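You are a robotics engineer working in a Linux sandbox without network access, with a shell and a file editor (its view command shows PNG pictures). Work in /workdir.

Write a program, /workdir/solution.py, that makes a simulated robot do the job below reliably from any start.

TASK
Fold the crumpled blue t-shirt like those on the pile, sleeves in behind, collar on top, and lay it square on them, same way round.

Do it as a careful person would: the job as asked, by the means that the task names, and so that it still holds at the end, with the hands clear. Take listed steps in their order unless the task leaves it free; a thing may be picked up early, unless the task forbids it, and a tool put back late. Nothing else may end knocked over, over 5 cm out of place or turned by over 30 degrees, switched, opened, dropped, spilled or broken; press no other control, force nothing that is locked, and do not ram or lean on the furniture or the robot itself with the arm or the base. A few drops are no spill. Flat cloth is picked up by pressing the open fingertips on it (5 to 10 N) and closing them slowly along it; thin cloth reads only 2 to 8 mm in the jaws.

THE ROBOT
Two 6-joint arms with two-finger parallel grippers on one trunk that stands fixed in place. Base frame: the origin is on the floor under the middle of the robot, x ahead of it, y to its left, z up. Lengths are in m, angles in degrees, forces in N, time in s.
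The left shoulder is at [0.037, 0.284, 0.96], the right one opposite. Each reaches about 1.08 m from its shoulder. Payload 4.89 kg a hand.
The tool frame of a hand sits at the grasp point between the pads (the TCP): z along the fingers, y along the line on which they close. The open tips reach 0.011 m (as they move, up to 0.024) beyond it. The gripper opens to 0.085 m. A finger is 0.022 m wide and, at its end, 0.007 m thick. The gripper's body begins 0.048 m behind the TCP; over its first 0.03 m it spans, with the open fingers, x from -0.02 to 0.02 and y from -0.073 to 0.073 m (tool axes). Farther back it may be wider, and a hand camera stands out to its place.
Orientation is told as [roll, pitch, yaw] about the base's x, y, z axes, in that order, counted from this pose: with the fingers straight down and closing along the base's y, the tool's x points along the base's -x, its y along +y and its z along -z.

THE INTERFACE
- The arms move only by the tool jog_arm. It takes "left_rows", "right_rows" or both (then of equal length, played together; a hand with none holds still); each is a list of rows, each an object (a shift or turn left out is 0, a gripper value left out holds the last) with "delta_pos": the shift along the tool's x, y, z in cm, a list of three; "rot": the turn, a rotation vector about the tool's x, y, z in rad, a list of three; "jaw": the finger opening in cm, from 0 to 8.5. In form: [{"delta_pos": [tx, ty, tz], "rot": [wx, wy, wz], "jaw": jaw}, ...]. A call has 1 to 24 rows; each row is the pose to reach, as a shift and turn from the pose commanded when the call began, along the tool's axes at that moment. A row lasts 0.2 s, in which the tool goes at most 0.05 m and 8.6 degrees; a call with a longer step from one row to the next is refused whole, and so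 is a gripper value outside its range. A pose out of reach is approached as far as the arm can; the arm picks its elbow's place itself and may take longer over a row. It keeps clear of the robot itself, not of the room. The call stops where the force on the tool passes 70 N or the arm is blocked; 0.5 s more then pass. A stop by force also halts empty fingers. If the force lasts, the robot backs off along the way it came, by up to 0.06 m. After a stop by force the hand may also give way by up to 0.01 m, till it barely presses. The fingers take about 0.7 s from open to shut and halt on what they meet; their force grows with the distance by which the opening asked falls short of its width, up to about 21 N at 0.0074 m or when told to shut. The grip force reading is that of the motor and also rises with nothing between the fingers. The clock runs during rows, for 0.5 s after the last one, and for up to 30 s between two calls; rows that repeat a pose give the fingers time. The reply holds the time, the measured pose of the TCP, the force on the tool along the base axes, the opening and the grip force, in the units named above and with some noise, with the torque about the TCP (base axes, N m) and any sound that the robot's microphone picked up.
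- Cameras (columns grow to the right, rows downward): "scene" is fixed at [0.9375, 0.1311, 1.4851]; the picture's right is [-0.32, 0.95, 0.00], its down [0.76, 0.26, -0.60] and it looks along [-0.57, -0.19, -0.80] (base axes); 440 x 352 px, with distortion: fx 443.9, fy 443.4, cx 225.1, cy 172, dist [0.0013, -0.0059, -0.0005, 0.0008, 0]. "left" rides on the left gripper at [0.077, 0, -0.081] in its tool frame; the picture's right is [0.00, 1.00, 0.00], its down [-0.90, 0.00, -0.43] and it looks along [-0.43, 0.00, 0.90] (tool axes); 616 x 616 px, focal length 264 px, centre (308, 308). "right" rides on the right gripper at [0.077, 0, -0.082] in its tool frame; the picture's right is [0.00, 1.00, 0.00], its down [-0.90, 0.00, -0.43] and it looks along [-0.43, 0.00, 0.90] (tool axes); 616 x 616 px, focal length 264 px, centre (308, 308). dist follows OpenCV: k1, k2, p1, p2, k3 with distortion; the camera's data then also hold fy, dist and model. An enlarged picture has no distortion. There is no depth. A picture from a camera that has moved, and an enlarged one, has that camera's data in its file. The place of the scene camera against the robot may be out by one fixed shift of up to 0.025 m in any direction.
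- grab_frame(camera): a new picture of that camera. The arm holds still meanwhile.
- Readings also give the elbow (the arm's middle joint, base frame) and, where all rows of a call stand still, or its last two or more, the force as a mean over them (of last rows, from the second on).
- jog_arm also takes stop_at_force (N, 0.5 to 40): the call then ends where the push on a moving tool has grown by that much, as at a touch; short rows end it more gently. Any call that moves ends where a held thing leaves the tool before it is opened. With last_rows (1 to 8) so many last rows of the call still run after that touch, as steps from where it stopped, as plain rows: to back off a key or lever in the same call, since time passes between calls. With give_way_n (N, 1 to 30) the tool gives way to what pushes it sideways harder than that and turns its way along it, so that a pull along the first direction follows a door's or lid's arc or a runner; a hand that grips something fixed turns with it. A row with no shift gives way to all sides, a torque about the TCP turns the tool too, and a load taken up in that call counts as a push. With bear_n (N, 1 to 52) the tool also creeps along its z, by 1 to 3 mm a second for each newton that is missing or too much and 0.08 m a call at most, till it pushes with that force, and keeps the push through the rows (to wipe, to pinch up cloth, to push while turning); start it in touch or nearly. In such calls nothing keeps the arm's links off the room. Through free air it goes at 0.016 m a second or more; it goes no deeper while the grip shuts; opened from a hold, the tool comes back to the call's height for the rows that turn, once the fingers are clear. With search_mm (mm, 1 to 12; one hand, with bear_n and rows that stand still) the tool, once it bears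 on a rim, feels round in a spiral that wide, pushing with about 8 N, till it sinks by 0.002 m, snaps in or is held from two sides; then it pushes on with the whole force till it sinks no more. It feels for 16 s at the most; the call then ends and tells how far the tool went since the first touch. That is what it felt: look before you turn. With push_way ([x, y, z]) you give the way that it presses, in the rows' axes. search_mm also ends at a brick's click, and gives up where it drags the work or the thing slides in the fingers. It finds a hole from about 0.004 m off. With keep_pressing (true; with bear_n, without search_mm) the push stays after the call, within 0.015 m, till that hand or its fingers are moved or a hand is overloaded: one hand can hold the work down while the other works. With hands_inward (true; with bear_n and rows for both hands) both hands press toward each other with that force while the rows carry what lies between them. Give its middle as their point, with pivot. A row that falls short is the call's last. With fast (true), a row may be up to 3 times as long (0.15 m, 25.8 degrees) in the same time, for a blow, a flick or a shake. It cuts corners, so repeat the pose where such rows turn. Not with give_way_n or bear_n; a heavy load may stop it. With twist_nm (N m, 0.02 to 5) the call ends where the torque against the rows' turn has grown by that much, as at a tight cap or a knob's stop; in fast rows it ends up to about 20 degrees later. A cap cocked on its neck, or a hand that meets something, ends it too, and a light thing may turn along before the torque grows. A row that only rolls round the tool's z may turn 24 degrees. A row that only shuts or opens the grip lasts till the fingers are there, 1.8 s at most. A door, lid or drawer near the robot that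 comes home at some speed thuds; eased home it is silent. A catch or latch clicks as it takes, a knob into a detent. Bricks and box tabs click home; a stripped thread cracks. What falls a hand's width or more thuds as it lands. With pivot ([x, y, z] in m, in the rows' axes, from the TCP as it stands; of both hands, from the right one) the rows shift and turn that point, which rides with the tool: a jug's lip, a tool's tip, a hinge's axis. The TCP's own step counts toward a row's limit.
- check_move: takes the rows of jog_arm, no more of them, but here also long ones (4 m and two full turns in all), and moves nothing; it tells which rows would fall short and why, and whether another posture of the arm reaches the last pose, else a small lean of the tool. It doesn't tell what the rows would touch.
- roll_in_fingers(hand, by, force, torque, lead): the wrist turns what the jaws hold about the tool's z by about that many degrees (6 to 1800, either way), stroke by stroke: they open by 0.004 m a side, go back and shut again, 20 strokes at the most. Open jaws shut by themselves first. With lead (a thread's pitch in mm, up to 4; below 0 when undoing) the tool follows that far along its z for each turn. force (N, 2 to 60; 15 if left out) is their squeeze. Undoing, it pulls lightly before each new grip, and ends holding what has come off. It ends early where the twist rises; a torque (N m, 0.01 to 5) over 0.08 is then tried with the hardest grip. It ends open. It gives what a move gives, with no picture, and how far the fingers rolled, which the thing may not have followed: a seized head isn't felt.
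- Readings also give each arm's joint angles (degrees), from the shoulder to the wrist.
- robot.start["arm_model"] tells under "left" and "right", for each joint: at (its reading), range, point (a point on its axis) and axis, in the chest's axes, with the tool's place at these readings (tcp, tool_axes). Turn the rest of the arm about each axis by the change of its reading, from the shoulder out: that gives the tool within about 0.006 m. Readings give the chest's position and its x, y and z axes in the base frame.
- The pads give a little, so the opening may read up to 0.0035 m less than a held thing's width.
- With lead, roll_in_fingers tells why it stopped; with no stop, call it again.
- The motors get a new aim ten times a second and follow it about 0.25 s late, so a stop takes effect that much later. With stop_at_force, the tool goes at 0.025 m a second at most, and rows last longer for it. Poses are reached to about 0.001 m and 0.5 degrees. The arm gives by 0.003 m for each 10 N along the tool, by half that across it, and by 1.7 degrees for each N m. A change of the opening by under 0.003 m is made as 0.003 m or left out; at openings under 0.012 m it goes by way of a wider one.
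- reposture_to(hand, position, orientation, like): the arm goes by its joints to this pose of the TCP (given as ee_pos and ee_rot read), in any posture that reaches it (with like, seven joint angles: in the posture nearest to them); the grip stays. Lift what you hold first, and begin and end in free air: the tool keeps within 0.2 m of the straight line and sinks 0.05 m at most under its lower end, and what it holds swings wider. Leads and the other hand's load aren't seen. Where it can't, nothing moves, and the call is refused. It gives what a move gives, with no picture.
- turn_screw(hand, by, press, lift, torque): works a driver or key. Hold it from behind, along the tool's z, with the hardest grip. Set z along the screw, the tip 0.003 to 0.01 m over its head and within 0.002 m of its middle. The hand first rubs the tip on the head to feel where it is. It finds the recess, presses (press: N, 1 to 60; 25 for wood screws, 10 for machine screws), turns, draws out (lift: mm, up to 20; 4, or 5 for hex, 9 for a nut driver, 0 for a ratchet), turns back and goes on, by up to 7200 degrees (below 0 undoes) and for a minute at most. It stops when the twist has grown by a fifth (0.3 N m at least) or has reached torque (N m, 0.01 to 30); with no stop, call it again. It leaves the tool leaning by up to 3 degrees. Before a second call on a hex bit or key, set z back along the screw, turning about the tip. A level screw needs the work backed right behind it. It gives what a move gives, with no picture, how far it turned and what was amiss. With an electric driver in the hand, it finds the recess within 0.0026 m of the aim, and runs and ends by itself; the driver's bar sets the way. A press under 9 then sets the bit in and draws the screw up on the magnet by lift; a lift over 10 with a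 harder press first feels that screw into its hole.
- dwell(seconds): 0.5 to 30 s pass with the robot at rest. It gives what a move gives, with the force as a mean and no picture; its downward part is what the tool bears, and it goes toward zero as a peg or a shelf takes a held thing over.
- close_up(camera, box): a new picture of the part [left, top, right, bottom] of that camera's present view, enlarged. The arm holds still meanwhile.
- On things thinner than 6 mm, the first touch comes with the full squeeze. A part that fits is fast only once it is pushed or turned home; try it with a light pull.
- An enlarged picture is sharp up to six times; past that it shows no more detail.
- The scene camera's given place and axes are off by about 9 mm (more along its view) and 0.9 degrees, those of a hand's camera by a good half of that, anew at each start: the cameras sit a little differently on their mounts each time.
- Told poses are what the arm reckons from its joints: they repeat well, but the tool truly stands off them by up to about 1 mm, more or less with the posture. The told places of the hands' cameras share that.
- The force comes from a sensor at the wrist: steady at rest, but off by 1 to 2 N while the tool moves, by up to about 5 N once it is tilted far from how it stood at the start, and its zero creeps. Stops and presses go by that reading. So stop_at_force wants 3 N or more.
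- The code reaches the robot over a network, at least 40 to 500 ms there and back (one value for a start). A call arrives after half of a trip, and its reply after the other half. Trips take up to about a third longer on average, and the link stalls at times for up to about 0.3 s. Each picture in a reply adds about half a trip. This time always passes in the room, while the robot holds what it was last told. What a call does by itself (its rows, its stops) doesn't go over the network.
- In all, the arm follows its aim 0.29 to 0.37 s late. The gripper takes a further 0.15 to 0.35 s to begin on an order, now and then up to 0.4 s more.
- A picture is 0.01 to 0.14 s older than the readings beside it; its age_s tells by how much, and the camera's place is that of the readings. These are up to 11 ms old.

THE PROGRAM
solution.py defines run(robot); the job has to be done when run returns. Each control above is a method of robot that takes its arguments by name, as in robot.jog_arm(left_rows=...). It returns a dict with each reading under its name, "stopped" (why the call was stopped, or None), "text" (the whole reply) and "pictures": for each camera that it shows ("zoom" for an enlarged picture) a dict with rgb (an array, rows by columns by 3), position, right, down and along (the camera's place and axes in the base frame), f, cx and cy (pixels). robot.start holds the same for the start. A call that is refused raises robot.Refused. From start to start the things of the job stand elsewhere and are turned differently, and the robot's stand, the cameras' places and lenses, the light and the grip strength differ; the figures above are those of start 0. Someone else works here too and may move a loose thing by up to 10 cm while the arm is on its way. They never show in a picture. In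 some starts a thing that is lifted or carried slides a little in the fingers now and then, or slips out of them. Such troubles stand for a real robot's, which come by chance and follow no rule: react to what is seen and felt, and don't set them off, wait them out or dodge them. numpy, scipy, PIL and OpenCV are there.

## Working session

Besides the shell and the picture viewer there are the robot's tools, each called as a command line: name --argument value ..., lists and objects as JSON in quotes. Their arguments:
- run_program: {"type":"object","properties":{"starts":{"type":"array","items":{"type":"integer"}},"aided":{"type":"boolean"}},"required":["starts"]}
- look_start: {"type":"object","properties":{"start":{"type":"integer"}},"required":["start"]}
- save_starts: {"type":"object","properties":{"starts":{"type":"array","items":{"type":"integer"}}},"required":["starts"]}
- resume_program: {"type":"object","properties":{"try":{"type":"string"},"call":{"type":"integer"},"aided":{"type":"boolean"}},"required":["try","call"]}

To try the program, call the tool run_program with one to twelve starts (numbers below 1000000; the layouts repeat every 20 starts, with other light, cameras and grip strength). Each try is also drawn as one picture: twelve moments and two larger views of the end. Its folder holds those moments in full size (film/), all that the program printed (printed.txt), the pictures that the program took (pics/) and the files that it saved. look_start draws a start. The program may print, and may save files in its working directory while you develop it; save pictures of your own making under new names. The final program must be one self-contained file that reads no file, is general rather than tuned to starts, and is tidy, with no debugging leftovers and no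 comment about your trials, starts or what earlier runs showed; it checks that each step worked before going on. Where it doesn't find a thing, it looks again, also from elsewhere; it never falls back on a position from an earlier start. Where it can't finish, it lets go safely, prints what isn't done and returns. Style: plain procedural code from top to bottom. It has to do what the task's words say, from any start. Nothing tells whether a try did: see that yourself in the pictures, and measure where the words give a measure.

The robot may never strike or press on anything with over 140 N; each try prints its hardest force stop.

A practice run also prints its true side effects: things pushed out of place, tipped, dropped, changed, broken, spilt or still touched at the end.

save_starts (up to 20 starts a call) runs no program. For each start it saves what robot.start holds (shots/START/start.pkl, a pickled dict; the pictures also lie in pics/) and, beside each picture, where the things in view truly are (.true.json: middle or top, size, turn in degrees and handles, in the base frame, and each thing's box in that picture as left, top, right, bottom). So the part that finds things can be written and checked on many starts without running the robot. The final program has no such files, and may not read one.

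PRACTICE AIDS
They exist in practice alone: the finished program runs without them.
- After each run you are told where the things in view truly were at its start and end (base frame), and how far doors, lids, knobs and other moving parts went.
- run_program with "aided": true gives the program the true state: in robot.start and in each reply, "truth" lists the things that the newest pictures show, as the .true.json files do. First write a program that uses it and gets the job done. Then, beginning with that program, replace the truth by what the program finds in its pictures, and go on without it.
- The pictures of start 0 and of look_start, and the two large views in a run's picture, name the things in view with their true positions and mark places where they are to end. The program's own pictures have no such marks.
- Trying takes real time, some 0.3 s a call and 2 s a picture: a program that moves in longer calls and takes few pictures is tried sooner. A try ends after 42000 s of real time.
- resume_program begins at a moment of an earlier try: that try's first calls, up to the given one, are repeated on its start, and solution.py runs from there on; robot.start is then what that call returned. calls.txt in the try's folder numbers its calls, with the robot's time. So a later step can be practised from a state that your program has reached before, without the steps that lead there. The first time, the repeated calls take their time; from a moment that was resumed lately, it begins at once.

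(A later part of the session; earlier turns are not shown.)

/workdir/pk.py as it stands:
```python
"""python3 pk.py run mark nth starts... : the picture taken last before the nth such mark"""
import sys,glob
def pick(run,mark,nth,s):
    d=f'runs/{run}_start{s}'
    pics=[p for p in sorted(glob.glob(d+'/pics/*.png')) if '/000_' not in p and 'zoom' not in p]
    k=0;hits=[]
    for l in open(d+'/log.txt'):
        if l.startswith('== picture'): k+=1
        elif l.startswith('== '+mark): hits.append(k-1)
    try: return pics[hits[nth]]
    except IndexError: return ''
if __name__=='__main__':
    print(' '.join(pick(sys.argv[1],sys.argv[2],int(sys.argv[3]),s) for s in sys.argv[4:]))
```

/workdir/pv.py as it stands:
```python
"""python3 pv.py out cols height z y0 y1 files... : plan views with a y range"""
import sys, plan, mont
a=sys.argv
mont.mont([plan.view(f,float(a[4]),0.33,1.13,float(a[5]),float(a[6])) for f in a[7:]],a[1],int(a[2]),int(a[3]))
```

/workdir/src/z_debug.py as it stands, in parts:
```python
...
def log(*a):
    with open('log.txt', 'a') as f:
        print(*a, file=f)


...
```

```bash
cd /workdir && cat > sm.sh <<'E'
# sh sm.sh run pattern starts...
r=$1; p=$2; shift; shift
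for s in "$@"; do printf "s$s: "; grep -E "^== ($p)|!!|^[a-z]*\.?Failed" runs/${r}_start$s/log.txt | sed -E "s/== //; s/[()',]//g; s/left/L/g; s/right/R/g; s/ +/ /g; s/\.0 / /g; s/ 0\.00([0-9])([0-9])/ \1.\2/g; s/(width|height|skew): //g" | cut -c1-150 | tr '\n' ';' | cut -c1-1500; echo; done
E
sh sm.sh 013 'grip|span|shoulder|front|tight' 0 1 2 3 4 5 6 7 8 9 10 11; python3 pv.py v/a.jpg 8 400 0.785 0.05 0.65 $(python3 pk.py 013 front 1 0 2 3 4 5 6 7 9) $(python3 pk.py 013 front 2 0 2 3 4 5 6 7 9)
```

```text
s0: shoulder [ 0.582 -0.12 ] 31 0.0153 162;grip L 6.4 2.3 4.6;grip L 2.5 5.2 1.1;grip L 0.002 17.4 0.9;grip R 6.4 2.7 6.0;grip R 2.5 18.1 0.1;span 0.724 l3:0.033 r1:0.074;shoulder [ 0.659 -0.046] 49.1 4.2 0;grip R 5.3 3.5 3.3;grip R 3.9 13.4 3.3;grip R 3.6 15.1 3.4;grip L 6.7 2.5 4.2;grip L 3.6 21.2 4.3;span 0.396 l3:0.190 r2:0.146;front [0.586 0.351] 10.5 {0.172 0.121 0.005};grip L 6.4 3.4 5.4 R 5.9 3.7 3.7;grip L 2.5 7.5 2.7 R 2.8 3.6 1.7;grip L 2.5 17 2.5 R 0.002 16 1.8;span 0.412 l3:0.272 r2:0.276;front [0.525 0.314] 5.5 {0.169 0.121 0.0};grip L 5.6 2.5 4 R 5.9 2.8 4.3;grip L 3.9 8 2.8 R 3.6 4.7 1.5;grip L 3.1 17.5 2.2 R 2.8 14.9 0.2;span 0.25 l3:0.208 r3:0.278;front [0.485 0.438] 4.5 {0.181 0.119 -0.007};front [0.663 0.539] 25 {0.116 0.067 0.017};front [0.614 0.519] 20.5 {0.116 0.07 0.018};

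s1: shoulder [ 0.58 -0.138] 51 0.0162 148;grip L 6.1 3.8 3.7;grip L 3.2 30.7 1.3;grip R 2.3 31.2 4.0;span 0.651 l3:0.034 r1:0.034;shoulder [ 0.772 -0.046] 50.4 6.3 0;

s2: shoulder [ 0.591 -0.123] 24 0.0149 3;grip L 4.4 5.4 4.2;grip L 3.1 40.9 0.4;grip R 2.9 40.8 7.1;span 0.771 l3:0.027 r1:0.032;shoulder [ 0.681 -0.057] 49.5 4.4 0;grip R 2.9 40.6 3.5;grip L 5.2 6.5 3.0;grip L 3.9 14.8 3.3;grip L 3.1 30.2 2.6;span 0.392 l3:0.199 r2:0.161;front [0.558 0.326] 7 {0.166 0.121 0.001};grip L 1.6 40.9 5.3 R 2.1 40.9 4.4;span 0.411 l3:0.268 r2:0.263;front [0.508 0.301] 2.5 {0.175 0.12 -0.001};grip L 3.9 9.9 9.7 R 2.3 40.7 9.8;grip L 3.1 31 1.4 R 2.3 40.6 10.1;span 0.266 l3:0.181 r3:0.285;front [0.465 0.415] -2 {0.174 0.116 -0.001};front [0.704 0.584] 70.5 {0.111 0.067 0.027};

s3: shoulder [ 0.591 -0.13 ] 31.4 0.0153 174;grip L 5.5 3.6 5.1;grip L 2.7 30 2.9;grip R 6.6 4.9 6.1;grip R 5.1 29.6 -0.9;span 0.744 l3:0.029 r1:0.035;shoulder [ 0.662 -0.055] 46.7 3.7 0;grip R 3.1 29.4 4.0;grip L 2.3 29.9 1.9;span 0.409 l3:0.160 r2:0.156;front [0.58 0.306] 10.5 {0.159 0.123 0.002};grip L 0.002 29.6 5.6 R 5.1 3.9 4.2;grip L 0.002 29.7 5.5 R 3.5 11.1 3.0;grip L 0.002 29.8 5.7 R 3.1 26.3 2.4;span 0.403 l3:0.253 r2:0.276;front [0.538 0.302] 3 {0.161 0.122 0.0};grip L 4.3 29.7 8.3 R 5.5 5.6 6.7;grip L 4.3 29.7 8.7 R 3.9 18.9 0.9;span 0.249 l3:0.188 r3:0.261;front [0.519 0.434] 11 {0.169 0.107 -0.006};front [0.672 0.56 ] 14 {0.123 0.081 0.021};front [0.62 0.551] 6.5 {0.123 0.082 0.024};tight 0.004 1;front [0.617 0.565] 7 {0.123 0.082 0.023};

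s4: shoulder [ 0.597 -0.124] 31.4 0.0153 171;grip L 2.6 27.5 4.5;grip R 6.1 3.2 7.1;grip R 3.2 5.8 0.7;grip R 2.9 26.5 0.7;span 0.78 l3:0.033 r1:0.037;shoulder [ 0.66 -0.084] 48.6 5.2 0;grip R 1.9 25.9 3.8;grip L 2.9 26.4 5.4;span 0.448 l3:0.142 r2:0.184;front [0.565 0.308] 2.5 {0.158 0.121 0.003};grip L 0 16.7 0.7 R 2.6 26.6 4.8;grip L 0 21.1 0.9 R 2.6 26.7 4.8;grip L 2.6 27 7.7;span 0.429 l3:0.253 r2:0.275;front [0.519 0.291] 5 {0.176 0.123 -0.002};grip L 0.007 3.7 7.9 R 8.3 3.9 7.0;grip L 3.8 9.2 2.6 R 2.6 3.6 0.6;grip L 3.5 19.9 2.7 R 1.9 22.1 1.2;span 0.25 l3:0.227 r3:0.286;front [0.487 0.425] 5.5 {0.185 0.121 -0.005};

s5: shoulder [ 0.597 -0.13 ] 32.3 0.0154 150;grip L 3.2 26.4 4.9;grip R 2.4 26.7 8.2;span 0.759 l3:0.037 r1:0.025;shoulder [ 0.67 -0.08] 46.6 3.1 0;grip R 2.4 26.1 4.0;grip L 7.2 4.2 3.6;grip L 2.9 6.7 3.0;grip L 2.4 17.1 3.5;span 0.403 l3:0.181 r2:0.163;front [0.559 0.324] 6 {0.166 0.121 0.004};grip L 1.9 26.9 5.7 R 6.7 3.9 7.1;grip L 1.9 27.1 5.8 R 2.9 3.2 1.7;grip L 1.9 26.7 6.1 R 1.9 16.6 1.1;span 0.438 l3:0.271 r2:0.272;front [0.54 0.299] 6.5 {0.173 0.122 0.002};grip L 0.008 6.7 14.4 R 6.4 5 12.2;grip L 4.5 27 1.5 R 0.004 7.9 0.1;grip L 4.5 26.6 1.4 R 3.5 19.1 0.0;span 0.252 l0:0.124 r3:0.271;front [0.51 0.435] 7.5 {0.182 0.123 -0.002};front [0.636 0.571] 27.5 {0.169 0.093 0.019};front [0.632 0.569] 27 {0.168 0.093 0.02};front [0.631 0.568] 26.5 {0.168 0.093 0.02};

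s6: shoulder [ 0.598 -0.122] 31 0.0154 163;grip L 2.7 42.1 5.0;grip R 5.3 5.2 5.9;grip R 3.2 42 0.1;span 0.707 l3:0.028 r1:0.078;shoulder [ 0.691 -0.054] 45.6 2.6 0;grip R 2.1 41 3.0;grip L 2.3 41.6 4.7;span 0.408 l3:0.194 r2:0.171;front [0.554 0.339] 7 {0.166 0.123 0.001};grip L 1.7 42.3 5.3 R 2.1 41.7 4.1;span 0.434 l3:0.268 r2:0.256;front [0.514 0.301] 4 {0.173 0.121 -0.002};grip L 4.8 5.3 5.3 R 2.1 41.6 2.7;grip L 3.2 41.6 2.3 R 2.1 41.4 2.9;span 0.266 l3:0.217 r3:0.316;front [0.487 0.424] 7 {0.17 0.121 0.005};front [0.677 0.52 ] 22.5 {0.126 0.067 0.018};front [0.653 0.529] 19.5 {0.126 0.068 0.018};front [0.649 0.533] 18.5 {0.127 0.069 0.019};

s7: shoulder [ 0.575 -0.114] 27.8 0.0154 141;grip L 5.9 3.5 4.5;grip L 3.6 8.6 0.6;grip L 3.1 25.3 0.5;grip R 2.5 28.4 6.6;span 0.778 l3:0.039 r1:0.024;shoulder [ 0.657 -0.103] 47.4 4.2 0;grip R 2.5 29.8 5.9;grip L 2.5 30.5 3.5;span 0.45 l3:0.108 r2:0.161;front [0.551 0.282] 5.5 {0.148 0.083 0.004};grip L 0.002 29.8 5.3 R 1.7 26 4.5;span 0.372 l0:0.265 r1:0.257;front [0.596 0.331] 11 {0.172 0.117 -0.002};grip L 3.6 30.5 11.7 R 7.6 3.2 6.3;grip L 3.6 29.7 12.2 R 4.5 30.1 0.0;span 0.263 l3:0.151 r0:0.214;front [0.463 0.413] -3.5 {0.172 0.12 0.008};front [0.592 0.541] 1 {0.17 0.112 0.007};

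s8: shoulder [ 0.623 -0.172] 28.4 0.0115 206;grip L 2.8 37.2 3.9;grip R 7.3 7.2 7.2;grip R 5.3 37.8 0.9;span 0.73 l3:0.031 r1:0.052;shoulder [ 0.674 -0.045] 45.1 4.5 0;grip R 2.5 37.8 4.0;grip L 2.5 38.1 1.7;span 0.398 l3:0.193 r2:0.180;front [0.576 0.326] 11 {0.16 0.121 0.002};grip L 0.8 37.6 5.5 R 0.002 37.4 4.0;span 0.432 l3:0.274 r2:0.255;front [0.506 0.289] 1.5 {0.168 0.116 -0.003};grip L 6.4 5.1 11.5 R 0.8 30.7 10.2;grip L 3.9 7.2 2.6 R 0.8 30.9 10.4;grip L 3.1 27.6 2.5 R 0.8 30.6 10.2; !! stopped: stopped in row 10 R hand: the held thing L the tool; the commanded pose is now the measured one;

s9: shoulder [ 0.618 -0.166] 28.6 0.0112 167;grip L 3.2 28.8 4.5;grip R 3.5 3.8 5.7;grip R 1.9 14.1 1.4;grip R 1.9 26.4 1.6;span 0.759 l3:0.029 r1:0.039;shoulder [ 0.691 -0.036] 49.8 3.7 0;grip R 2.6 29 3.6;grip L 3.5 3.7 4.0;grip L 2.9 21 1.7;span 0.388 l3:0.216 r2:0.157;front [0.565 0.345] 6.5 {0.165 0.12 0.009};grip L 4.8 3.3 5.8 R 1.6 29.1 4.3;grip L 1.9 14.2 0.3 R 1.6 28.9 4.3;grip L 1.6 28.5 0.7 R 1.6 28.7 4.0;span 0.44 l3:0.242 r2:0.270;front [0.513 0.318] 10 {0.181 0.118 -0.003};grip L 0.007 25.2 9.5 R 3.2 27.1 5.4;span 0.253 l3:0.031 r3:0.226;front [0.559 0.427] 79.5 {0.124 0.08 0.076};

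s10: shoulder [ 0.575 -0.125] 49 0.0162 154;grip L 2.5 18.4 4.4;grip R 6.5 4.9 6.4;grip R 4.3 5.8 1.2;grip R 0.004 13.1 1.1;span 0.714 l3:0.035 r1:0.075;shoulder [ 0.697 -0.064] 24 6.6 0;

s11: shoulder [ 0.599 -0.136] 32.3 0.0153 174;grip L 2.7 25.6 4.6;grip R 4.7 3.3 6.2;grip R 2.5 12.6 0.4;grip R 2.5 21.5 0.6;span 0.744 l3:0.027 r1:0.080;shoulder [ 0.686 -0.079] 43.7 3.9 0;grip R 2.5 25.4 1.7; !! the R forearm leant on something up to 332 N ; !! stops so far 1; !! stopped: stopped in row 10 R hand: the arm was blocked; the commanded pose is now the measured one;
```

View /workdir/v/a.jpg

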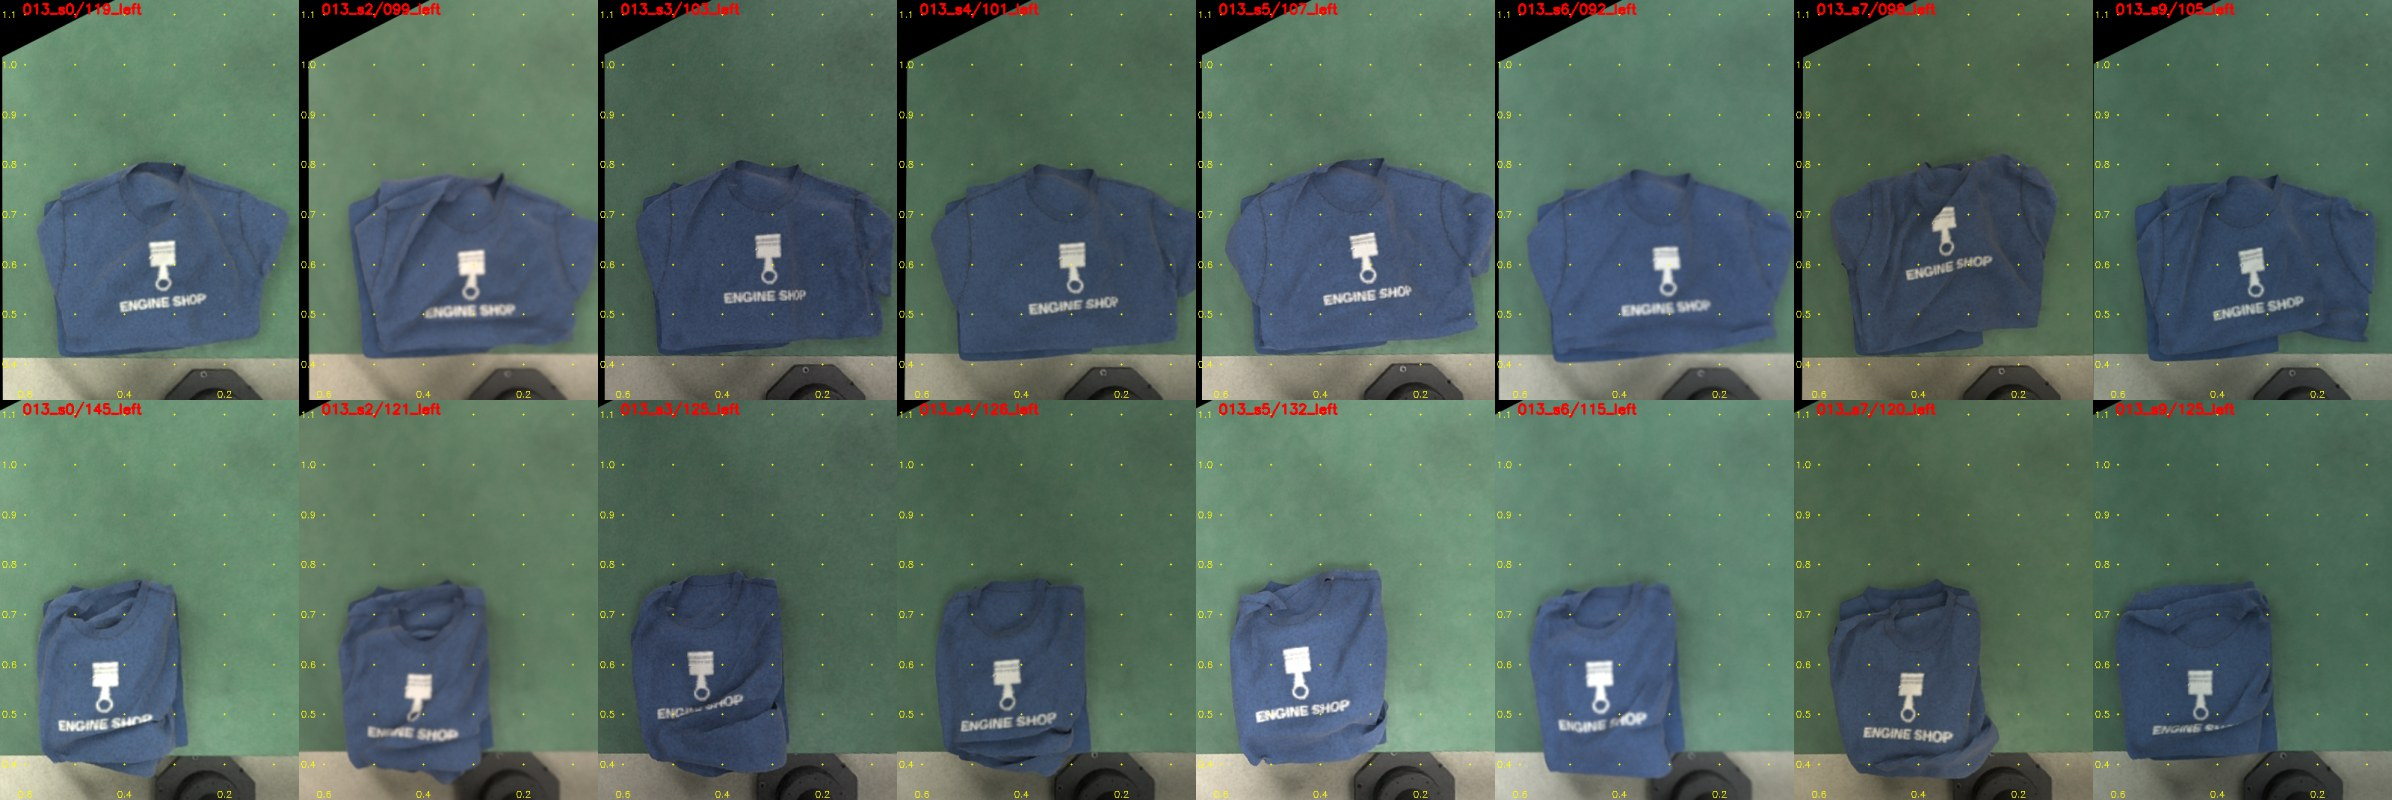

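```bash
cd /workdir && grep -B3 -A2 'leant' runs/013_start11/log.txt | grep -v '  T ' | cut -c1-250; grep -E '^== (pinch|shoulder)' runs/013_start11/log.txt | tail -2; tail -3 runs/013_start11/calls.txt | cut -c1-200; grep -h -B2 'leant' runs/*/log.txt | grep -c leant; cat kin.py | head -70; python3 pv.py v/a.jpg 5 400 0.78 0.0 0.68 $(python3 pk.py 013 front 0 0 2 3 4 5 6 7 8 9) $(python3 pk.py 013 shoulder 1 10)
```

```text
== held ('right', 0.0025, 25.6)
#44 t=99.5 w=1920 l:[0.6759, 0.1617, 1.28] a(-90,11) F[-1.0, -0.6, 0.6] w85.3 g0.1 r:[0.5966, -0.0344, 0.8649] a(-20,81) F[2.4, -1.5, -6.4] w2.5 g25.4 
  !! the right forearm leant on something, up to 332 N 
  !! stops so far 1
  !! stopped: stopped in row 10 (right hand): the arm was blocked; the commanded pose is now the measured one
== shoulder [ 0.686 -0.079] 43.7 0.0039 0
== pinch right [0.699 0.196] ((-20.0), (30.0)) z 0.0009
42 95.4 s jog_arm
43 96.3 s jog_arm
44 99.5 s jog_arm
3
import numpy as np
from scipy.spatial.transform import Rotation as Rot
DOWN=np.diag([-1.,1,-1])
def rpy(r=0,p=0,y=0): return Rot.from_euler('xyz',[r,p,y],degrees=True).as_matrix()@DOWN
Z=np.array([0,0,1.])
def ik(hand,p,R,flip=False):
    s=1 if hand=='right' else -1
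    B=np.array([0.06,-0.42*s,0.96]); a=R[:,2]
    W=np.asarray(p,float)-0.242*a; d=W-B; r=np.hypot(d[0],d[1])
    if r<0.135: return None
    phi=np.arctan2(d[1],d[0])-s*np.arcsin(0.134/r)
    h=np.array([np.cos(phi),np.sin(phi),0]); n=s*np.cross(Z,h)
    e=np.cross(np.cross(Z,h),a)*-1
    m=np.linalg.norm(e); e=e/m*(-1 if flip else 1)
    W1=W-0.1*e-0.127*n
    u,v=(W1-B)@h,(W1-B)[2]; L=np.hypot(u,v)
    c=(L*L-0.425**2-0.392**2)/(2*0.425*0.392)
    if abs(c)>1: return dict(ok=False,L=L)
    j4=np.arccos(c); j2=np.arctan2(u,v)-np.arctan2(0.392*np.sin(j4),0.425+0.392*np.cos(j4))
    E=B+0.425*(np.sin(j2)*h+np.cos(j2)*Z)+0.007*n
    j5=np.degrees(j2+j4)-90+np.degrees(np.arctan2(e[2],e@h))+90
    j6=np.degrees(np.arccos(np.clip(a@n,-1,1)))
    # roll: zero when tool x = -e
    j7=np.degrees(np.arctan2(np.cross(-e,R[:,0])@a,-e@R[:,0]))
    j=np.array([np.degrees(s*phi),np.degrees(j2),0,np.degrees(j4),j5,j6,j7*s])
    caps=[(B+0.138*n,E+0.131*n,0.06),(E-0.03*n,E+0.17*n,0.06),(E,W1,0.045),(W1-0.03*n,W1+0.127*n,0.045),(W1+0.127*n,W+0.02*e,0.045),(W-0.03*a,p-0.09*a,0.045),
          (p-0.06*a-0.05*R[:,1],p-0.06*a+0.05*R[:,1],0.025),(p-0.09*a,p-0.09*a+0.075*R[:,0],0.022),(p-0.04*R[:,1],p+0.04*R[:,1],0.012)]
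    return dict(ok=2<j[3]<164 and -66<j5<273,L=L,j=j,caps=caps,sing=m)
def boxdist(caps,lo,hi):
    best=9
    for a,b,r in caps:
        P=a+np.linspace(0,1,25)[:,None]*(b-a)
        d=np.linalg.norm(np.maximum(np.maximum(lo-P,P-hi),0),axis=1).min()-r
        best=min(best,d)
    return best
def panel(k): return boxdist(k['caps'],np.array([0.455,-0.25,0]),np.array([1.23,-0.2,1.30]))
def table(k): return boxdist(k['caps'][:-1],np.array([0.41,-0.2,0.70]),np.array([1.21,1.0,0.74]))
def armdist(k1,k2):
    t=np.linspace(0,1,15)[:,None]; best=9
    for a,b,r in k1['caps']:
        for c,d,q in k2['caps']:
            best=min(best,np.linalg.norm((a+t*(b-a))[:,None]-(c+t*(d-c))[None],axis=2).min()-r-q)
    return best
```

View /workdir/v/a.jpg

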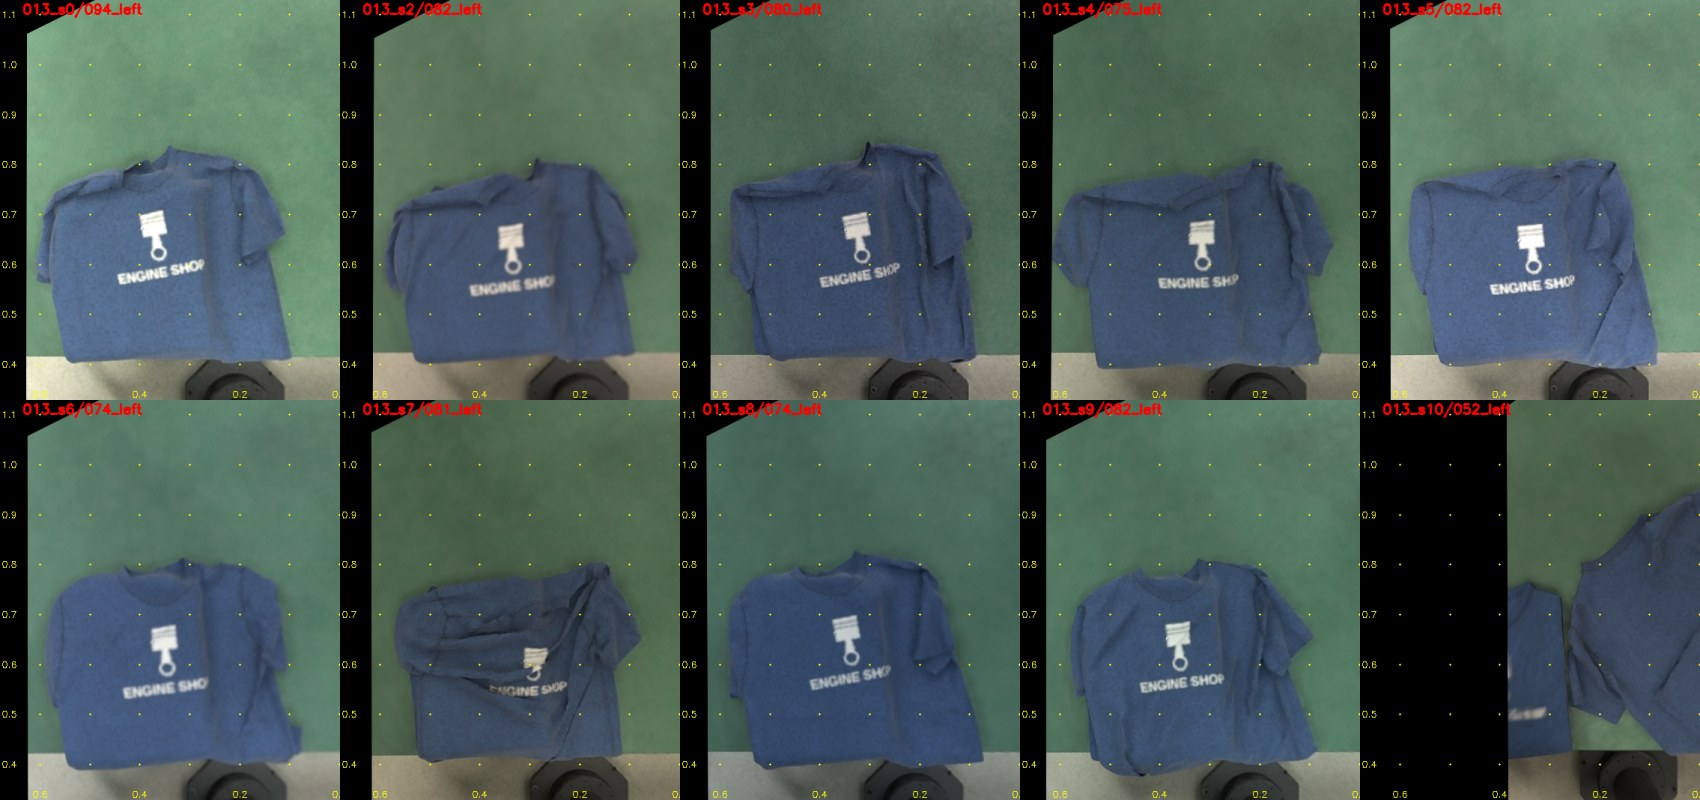

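```bash
cd /workdir && ls && wc -l src/*.py && cat src/a_motion.py
```

```text
base.py
build.sh
exp.py
fling2d.py
kin.py
marks.sh
mock.py
mont.py
pair.py
pics
pk.py
plan.py
pv.py
runs
shots
sm.sh
solution.py
src
start0
t1.py
t10.py
t11.py
t12.py
t13.py
t2.py
t3.py
t4.out
t4.py
t5.py
t6.py
t7.py
t8.py
t9.py
tl.py
util.py
v
   246 src/a_motion.py
   140 src/b_vision.py
   110 src/c_exp.py
   352 src/c_steps.py
   298 src/c_steps_008.py
   296 src/c_steps_010.py
   320 src/c_steps_011.py
   334 src/c_steps_012.py
    17 src/d_exp.py
    47 src/e_push.py
    51 src/z_debug.py
  2211 total
import numpy as np
import cv2
from scipy import ndimage
from scipy.spatial.transform import Rotation

UP = np.array([0.0, 0.0, 1.0])
HANDS = ('left', 'right')
TOP, PILE_TOP = 0.74, 0.779                                     # heights of the table and of the pile
TABLE = np.array([0.41, -0.2, 0.70]), np.array([1.21, 1.0, TOP])
PANEL = np.array([0.455, -0.25, 0]), np.array([1.23, -0.2, 1.30])
BASES = {'left': np.array([0.06, 0.42, 0.96]), 'right': np.array([0.06, -0.42, 0.96])}
state = {}


class Failed(Exception):
    """A step could not be done."""


def unit(v):
    v = np.asarray(v, float)
    return v / np.linalg.norm(v, axis=-1, keepdims=True)


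def way(degrees):
    return np.array([np.cos(np.radians(degrees)), np.sin(np.radians(degrees))])


def heading(v):
    return float(np.degrees(np.arctan2(v[1], v[0])))


def wrap(degrees, period=360):
    return (degrees + period / 2) % period - period / 2


# ---------------------------------------------------------------- the arms

def place(hand):
    return np.array(state['reading'][hand + '_ee_pos'], float)


def axes(hand):
    turn = Rotation.from_euler('xyz', state['reading'][hand + '_ee_rot'], degrees=True)
    return turn.as_matrix() * [-1, 1, -1]


def aimed(yaw, lean):
    """Tool axes with level jaws, the fingers leaning from straight down toward the heading yaw."""
    angles = np.stack(np.broadcast_arrays(0.0, -np.asarray(lean, float), yaw), -1)
    return Rotation.from_euler('xyz', angles, degrees=True).as_matrix() * [-1, 1, -1]


def aim_of(hand):
    frame = axes(hand)
    yaw = heading(frame[:2, 1]) - 90
    return wrap(yaw), float(np.degrees(np.arctan2(frame[:2, 2] @ way(yaw), -frame[2, 2])))


def box_gap(points, low, high):
    return np.linalg.norm(np.maximum(np.maximum(low - points, points - high), 0), axis=-1)


def posture(hand, tcp, frames):
    """For each tool frame: balls that cover the arm (see RADII), its room to its own limits, and the wrist's roll."""
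    side = 1 if hand == 'right' else -1
    base = BASES[hand]
    across, closing, fingers = frames[..., 0], frames[..., 1], frames[..., 2]
    wrist = tcp - 0.242 * fingers
    radius = np.linalg.norm((wrist - base)[:, :2], axis=1)
    swing = np.arctan2(wrist[:, 1] - base[1], wrist[:, 0] - base[0])
    swing -= side * np.arcsin(np.minimum(0.134 / radius, 1))
    ahead = np.stack([np.cos(swing), np.sin(swing), 0 * swing], 1)
    inward = side * np.cross(UP, ahead)
    link = np.cross(fingers, side * inward)
    bend = np.linalg.norm(link, axis=1)
    link /= bend[:, None] + 1e-9
    forearm = wrist - 0.1 * link - 0.127 * inward
    out, high = ((forearm - base) * ahead).sum(1), forearm[:, 2] - base[2]
    reach = np.hypot(out, high)
    fold = np.arccos(np.clip((reach ** 2 - 0.425 ** 2 - 0.392 ** 2) / (2 * 0.425 * 0.392), -1, 1))
    rise = np.arctan2(out, high) - np.arctan2(0.392 * np.sin(fold), 0.425 + 0.392 * np.cos(fold))
    elbow = base + 0.425 * (np.sin(rise)[:, None] * ahead + np.cos(rise)[:, None] * UP)
    roll = np.arctan2((link * closing).sum(1), -(link * across).sum(1))
    balls = [base + (elbow - base) * t + 0.138 * inward for t in (0.55, 0.78)]
    balls += [elbow + t * inward for t in (0.165, 0.07, -0.03)]
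    balls += [elbow + (forearm - elbow) * t for t in np.linspace(0.125, 1, 8)]
    balls += [forearm - 0.03 * inward, forearm + 0.06 * inward, wrist - 0.1 * link, wrist, tcp - 0.17 * fingers, tcp - 0.11 * fingers]
    balls += [tcp - 0.06 * fingers + s * closing for s in (-0.04, 0.04)] + [tcp - 0.09 * fingers + 0.075 * across, tcp + 0 * fingers]
    limits = [(0.816 - reach) * 2, (reach - 0.15) / 2, (radius - 0.17) / 2, (bend - 0.3) / 4, (np.radians(168) - abs(roll)) / 4]
    return np.stack(balls), np.min(limits, 0), roll


def body(hand, tcp=None, frame=None):
    return posture(hand, place(hand) if tcp is None else tcp, (axes(hand) if frame is None else frame)[None])[0][:, 0]


def room(hand, tcp, frames, other):
    """How much room (m) the arm has with the tool at tcp, for each tool frame; other is the other arm's body."""
    balls, limits, _ = posture(hand, np.asarray(tcp, float), frames)
    radii = RADII[:, None]
    apart = (balls ** 2).sum(-1)[..., None] + (other ** 2).sum(-1) - 2 * balls @ other.T
    gaps = [limits, ((np.sqrt(np.abs(apart)) - RADII - BERTH).min(-1) - radii - BERTH[:, None]).min(0),
            (box_gap(balls, *PANEL) - radii).min(0),
            (box_gap(balls[5:-4], *STAND) - radii[5:-4]).min(0) - 0.03]
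    for box in (TABLE, state.get('pile_box', TABLE)):
        gaps.append((box_gap(balls[:-1], *box) - radii[:-1]).min(0) + 0.01)
    return np.min(gaps, 0)


RADII = np.array([0.06] * 5 + [0.045] * 11 + [0.055, 0.045, 0.045] + [0.022] * 4)
BERTH = np.array([0.01, 0.01, 0.022] + [0.01] * 18 + [0.024, 0.01])      # extra room between the arms
STAND = np.array([-0.2, -0.6, 0.0]), np.array([0.17, 0.6, 0.8])
YAWS, LEANS = (g.ravel() for g in np.meshgrid(np.arange(-180, 180, 10.0), np.arange(-100, 101, 10.0)))
FRAMES = aimed(YAWS, LEANS)
OTHER = {'left': 'right', 'right': 'left'}


def turning(yaw, lean):
    return (wrap(YAWS[:, None] - yaw) ** 2 + (LEANS[:, None] - lean) ** 2) / 900


def stepping(yaw, lean):
    cost = turning(yaw, lean)
    return (cost + 30 * np.maximum(cost - 1.2, 0)).astype('f4')


STEPPING = stepping(YAWS, LEANS)


def crowding(hand, tcp, other):
    return 40 * np.maximum(0.035 - room(hand, tcp, FRAMES, other), 0) ** 2 / 0.035 ** 2


def plan(hand, points, others, last=None, like=None):
    """The tool's (yaw, lean) at each point: turning little, with room, and ending at last if given."""
    cost, trail, rolled = np.zeros(1), [], posture(hand, place(hand), axes(hand)[None])[2]
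    for point, other in zip(points, others):
        roll = posture(hand, point, FRAMES)[2].astype('f4')
        total = (STEPPING if trail else stepping(*aim_of(hand))) + cost.astype('f4')
        total[np.abs(roll[:, None] - rolled) > 2] += 3000
        trail.append(total.argmin(1))
        cost, rolled = total[np.arange(len(roll)), trail[-1]], roll
        cost = cost + crowding(hand, point, other) + 0.02 * (LEANS / 30) ** 2
        if like is not None:
            cost = cost + 0.3 * turning(*like)[:, 0]
    if last is not None:
        cost = cost + 5000 * turning(*last)[:, 0]
    chosen = [cost.argmin()]
    for back in reversed(trail[1:]):
        chosen.insert(0, back[chosen[0]])
    aims = [(YAWS[k], LEANS[k]) for k in chosen]
    return aims if last is None else aims[:-1] + [last]


def choose_aims(points, ends, like):
    """Plan the aims of one hand, or of both in turn from several first guesses until the arms have room."""
    count, plans = len(next(iter(points.values()))), []
    for first, lean in (('left', 45), ('right', 80), ('left', 10), ('right', 45)) if len(points) == 2 else ((*points, 0),):
        second, aims = OTHER[first], {}
        bodies = {second: [body(second, p, aimed(heading(p - BASES[second]), lean)) for p in points[second]]
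                  if second in points else [body(second)] * count}
        for hand in (first, second, first) if second in points else (first,):
            aims[hand] = plan(hand, points[hand], bodies[OTHER[hand]], ends.get(hand), like.get(hand))
            bodies[hand] = [body(hand, p, aimed(*aim)) for p, aim in zip(points[hand], aims[hand])]
        least = min(room(h, p, aimed(*aim)[None], b)[0] for h in aims for p, aim, b in zip(points[h], aims[h], bodies[OTHER[h]]))
        plans.append((least, aims))
        if least > 0.015:
            break
    least, aims = max(plans, key=lambda p: p[0])
    mark('tight', round(least, 3), len(plans)) if least < 0.01 else None
    return aims


def call(name, **arguments):
    reply = getattr(state['robot'], name)(**arguments)
    state['reading'] = reply
    trace(name, reply)
    if 'left the tool' in (reply['stopped'] or ''):
        raise Failed('the cloth slipped out of the fingers')
    return reply


def play(poses, jaw=None, **options):
    """Run the hands through poses (hand -> list of (position, axes)), one pose a row."""
    count = len(next(iter(poses.values())))
    size = int(np.ceil(count / np.ceil(count / 24)))
    for first in range(0, count, size):
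        rows = {}
        for hand, track in poses.items():
            origin, frame = place(hand), axes(hand)
            rows[hand + '_rows'] = [{'delta_pos': (100 * frame.T @ (p - origin)).tolist(),
                                     'rot': Rotation.from_matrix(frame.T @ f).as_rotvec().tolist()}
                                    for p, f in track[first:first + size]]
            if jaw is not None:
                rows[hand + '_rows'][0]['jaw'] = jaw[hand] if isinstance(jaw, dict) else jaw
        reply = call('jog_arm', **rows, **options)
        if reply['stopped'] and 'stop_at_force' in options:
            break
        if any(np.linalg.norm(place(hand) - track[first:first + size][-1][0]) > 0.015 for hand, track in poses.items()):
            raise Failed('an arm could not follow its path')
    return reply


def move(paths, speed=0.24, ends=None, like=None, jaw=None, **options):
    """Move the hands together through their points (hand -> list of positions, equally many)."""
    corners = {h: np.vstack([place(h), np.array(p, float)]) for h, p in paths.items()}
    legs = np.max([np.linalg.norm(np.diff(c, axis=0), axis=1) for c in corners.values()], 0)
    pieces_of = np.ceil(legs / min(0.08, legs.sum() / (9 if ends else 4) + 1e-4) + 1e-6)
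    marks = np.concatenate([[0]] + [i + np.arange(1, n + 1) / n for i, n in enumerate(pieces_of)])
    spots = {h: np.stack([np.interp(marks, np.arange(len(c)), c[:, k]) for k in range(3)], 1) for h, c in corners.items()}
    tracks = {}
    for hand, aims in choose_aims({h: s[1:] for h, s in spots.items()}, ends or {}, like or {}).items():
        aims = np.array([aim_of(hand)] + aims)
        aims[:, 0] = np.unwrap(aims[:, 0], period=360)
        tracks[hand] = np.hstack([spots[hand], aims])
    if speed > 0.25:
        options['fast'] = True
    needs = [np.maximum(np.linalg.norm(np.diff(t[:, :3], axis=0), axis=1) / (0.2 * speed),
                        np.linalg.norm(np.diff(t[:, 3:], axis=0), axis=1) / (14 if speed > 0.25 else 7.5)) for t in tracks.values()]
    clock = np.concatenate([[0], np.cumsum(np.max(needs, 0) + 1e-6)])
    ticks = np.linspace(0, clock[-1], int(np.ceil(clock[-1])) + 1)[1:]
    poses = {}
    for hand, track in tracks.items():
        rows = np.stack([np.interp(ticks, clock, track[:, k]) for k in range(5)], 1)
        poses[hand] = list(zip(rows[:, :3], aimed(rows[:, 3], rows[:, 4])))
    return play(poses, jaw, **options)


def shift(offsets, speed=0.2, jaw=None, **options):
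    """Move the hands straight by their offsets, without turning them."""
    count = max(1, int(np.ceil(max(np.linalg.norm(o) for o in offsets.values()) / (0.2 * speed))))
    return play({h: [(place(h) + np.array(o) * (i + 1) / count, axes(h)) for i in range(count)]
                 for h, o in offsets.items()}, jaw, **options)


def grip(hands, opening):
    return call('jog_arm', **{hand + '_rows': [{'jaw': opening}] for hand in hands})


def width(hand):
    return state['reading'][hand + '_gripper_width']


def holds(hand):
    return 0.0005 < width(hand) < 0.015
```

```bash
cd /workdir && cat src/b_vision.py
```

```text
# ---------------------------------------------------------------- seeing

CORNER, CELL, CELLS = np.array([0.30, -0.30]), 0.002, (470, 600)
GRID = np.stack(np.meshgrid(*[CORNER[k] + CELL * np.arange(CELLS[k]) for k in (0, 1)], indexing='ij'), -1)
CLEAR_ROWS = 342        # rows of a hand camera's picture that the open fingers leave free


def spot(frame, u, v):
    """The place u toward the collar and v to the left of a frame (origin, heading)."""
    origin, angle = frame
    return origin + np.multiply.outer(u, way(angle)) + np.multiply.outer(v, way(angle + 90))


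def local(frame, points):
    return (points - frame[0]) @ np.stack([way(frame[1]), way(frame[1] + 90)], 1)


def project(picture, points):
    offset = np.asarray(points, float) - picture['position']
    depth = np.maximum(offset @ picture['along'], 1e-3)
    return np.stack([picture['cx'] + picture['f'] * (offset @ picture['right']) / depth,
                     picture['cy'] + picture['f'] * (offset @ picture['down']) / depth], -1)


def pile_corners(margin=0.0):
    return spot(state['pile'], *(np.array([[-1, -1], [-1, 1], [1, 1], [1, -1]]) * (PILE_HALF + margin)).T)


def survey(picture, height, without_pile=False):
    """Maps of the level at that height: where there is blue cloth, and where its white print is."""
    rgb = picture['rgb'].astype('f4')
    free = np.zeros(rgb.shape[:2], 'u1')
    free[:CLEAR_ROWS] = 1
    if without_pile:
        prism = [np.append(p, z) for p in pile_corners(0.02) for z in (TOP, PILE_TOP)]
        cv2.fillConvexPoly(free, cv2.convexHull(project(picture, prism).round().astype('i4')), 0)
    pixel = project(picture, np.dstack([GRID, np.full(CELLS, height)])).astype('f4')
    free = cv2.remap(free, pixel[..., 0], pixel[..., 1], cv2.INTER_NEAREST) > 0
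    free &= (GRID[..., 1] > -0.2) & (GRID[..., 0] < 1.2)
    sharp = cv2.remap(rgb, pixel[..., 0], pixel[..., 1], cv2.INTER_LINEAR)
    light = np.log(cv2.GaussianBlur(sharp, (0, 0), 1.0) + 4)
    blue = (light[..., 2] - light[..., 1] > 0.06) & (light[..., 2] - light[..., 0] > 0.22) & free
    blue = cv2.morphologyEx(blue.astype('u1'), cv2.MORPH_OPEN, np.ones((2, 2), 'u1')) > 0
    if blue.sum() < 300:
        return blue & False, blue & False
    bright = (sharp[..., 0] > 1.75 * np.median(sharp[blue, 0]) + 10) & (light[..., 2] - light[..., 1] > -0.1)
    bright &= ndimage.binary_fill_holes(ndimage.binary_closing(blue, iterations=8)) & free
    return ndimage.binary_fill_holes(blue | ndimage.binary_dilation(bright)), bright


def pieces(mask):
    """The connected parts of a map, the largest first."""
    count, labels, stats, _ = cv2.connectedComponentsWithStats(mask.astype('u1'))
    return [labels == 1 + k for k in np.argsort(-stats[1:, 4]) if stats[1 + k, 4] > 300]


def covered(mask, points):
    cell = np.clip(((points - CORNER) / CELL).round().astype(int), 0, np.array(CELLS) - 1)
    return mask[cell[..., 0], cell[..., 1]]


def find_print(white):
    """The frame of the chest print (middle of its line of text, heading to the collar) and how whole it is."""
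    points = GRID[white]
    if len(points) < 120:
        return None
    angles = np.arange(-90, 90, 0.5)
    rows = points @ way(angles)
    counts = np.stack([np.histogram(r - r.mean(), np.arange(-0.3, 0.3, 0.002))[0] for r in rows.T]).astype(float)
    bands = ndimage.uniform_filter1d(counts, 9, axis=1)
    near = np.abs(wrap(angles - angles[bands.max(1).argmax()], 180)) < 8
    best = np.argmax((ndimage.gaussian_filter1d(counts, 1, axis=1) ** 2).sum(1) * near)
    angle, level = angles[best], rows[:, best].mean() - 0.299 + 0.002 * bands[best].argmax()
    text = np.abs(rows[:, best] - level) < 0.016
    if text.all():
        return None
    if np.median(rows[~text, best]) < level:
        angle = wrap(angle + 180)
    uv = local((np.zeros(2), angle), points)
    low, high = np.percentile(uv[text, 1], [0.5, 99.5])
    middle, top = uv[text, 0].mean(), np.percentile(uv[~text, 0], 99)
    emblem = np.median(uv[~text, 1])
    across = (low + high) / 2 if high - low > TEXT_WIDTH - 0.008 else high - TEXT_WIDTH / 2
    return {'frame': (spot((np.zeros(2), angle), middle, across), angle),
            'width': high - low, 'height': top - middle, 'skew': emblem - across}


def prints(white):
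    """The chest prints on a map, the largest first."""
    found = [find_print(white & near) for near in pieces(ndimage.distance_transform_edt(~white) < 17)] if white.any() else []
    return [label for label in found if label]


def fit_outline(mask, shape, frame, reach, turn):
    """Lay the points shape (u, v) on the outline of mask, near frame: the best frame and its mean miss."""
    gaps = np.minimum(np.abs(ndimage.distance_transform_edt(mask) - ndimage.distance_transform_edt(~mask)) * CELL, 0.02)
    for step in (0.005, 0.001):
        offsets = np.stack(np.meshgrid(*[np.arange(-reach, reach + 1e-6, step)] * 2), -1).reshape(-1, 2)
        tries = [(covered(gaps, spot((frame[0], a), *shape.T) + offsets[:, None]).mean(1), a)
                 for a in frame[1] + np.linspace(-turn, turn, 13)]
        misses, angle = min(tries, key=lambda t: t[0].min())
        frame, reach, turn = (frame[0] + offsets[misses.argmin()], angle), 0.006, turn / 5
    return frame, misses.min()


def polyline(corners, step=0.005):
    corners = np.array(corners, float)
    run_up = np.concatenate([[0], np.cumsum(np.linalg.norm(np.diff(corners, axis=0), axis=1))])
    return np.stack([np.interp(np.arange(0, run_up[-1], step), run_up, corners[:, k]) for k in (0, 1)], 1)


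def mirrored(half):
    return half + [(u, -v) for u, v in reversed(half)]


# The shirt in the frame of its print, and the size of a folded one.
TEXT_WIDTH, PRINT_HEIGHT = 0.187, 0.123
NECK, HEM, HALF = 0.275, -0.375, 0.24
MIDDLE, PILE_HALF = 0.089, np.array([0.174, 0.136])
NECKLINE = [(0.243, 0.135), (0.262, 0.086), (0.278, 0.074), (0.263, 0.055), (0.256, 0.02)]
COLLAR = polyline(mirrored(NECKLINE))
SHOULDER = polyline([(0.12, 0.33), (0.213, 0.205)] + NECKLINE + [(u, -v) for u, v in NECKLINE[:0:-1]])
YOKE = polyline([(0.02, 0.3), (0.13, 0.35)] + mirrored([(0.213, 0.205)] + NECKLINE))
FOLDED = polyline(mirrored([(-0.085, 0), (-0.085, 0.134), (0.228, 0.139)] + [(u - 0.011, v) for u, v in NECKLINE]))


def edge_along(mask, start, direction, reach=0.6):
    """How far the mask goes on from start in that direction."""
    steps = np.arange(0, reach, 0.001)
    inside = covered(mask, start + steps[:, None] * direction)
    return steps[np.argmin(inside)] if not inside.all() else reach


def tip_toward(points, direction, depth=0.03):
    """Where to pinch the point of the cloth that lies farthest that way, and which way it points."""
    tip = points[np.argmax(points @ direction)]
    near = np.linalg.norm(points - tip, axis=1)
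    return points[near < depth].mean(0), heading(tip - points[near < 0.05].mean(0))
```

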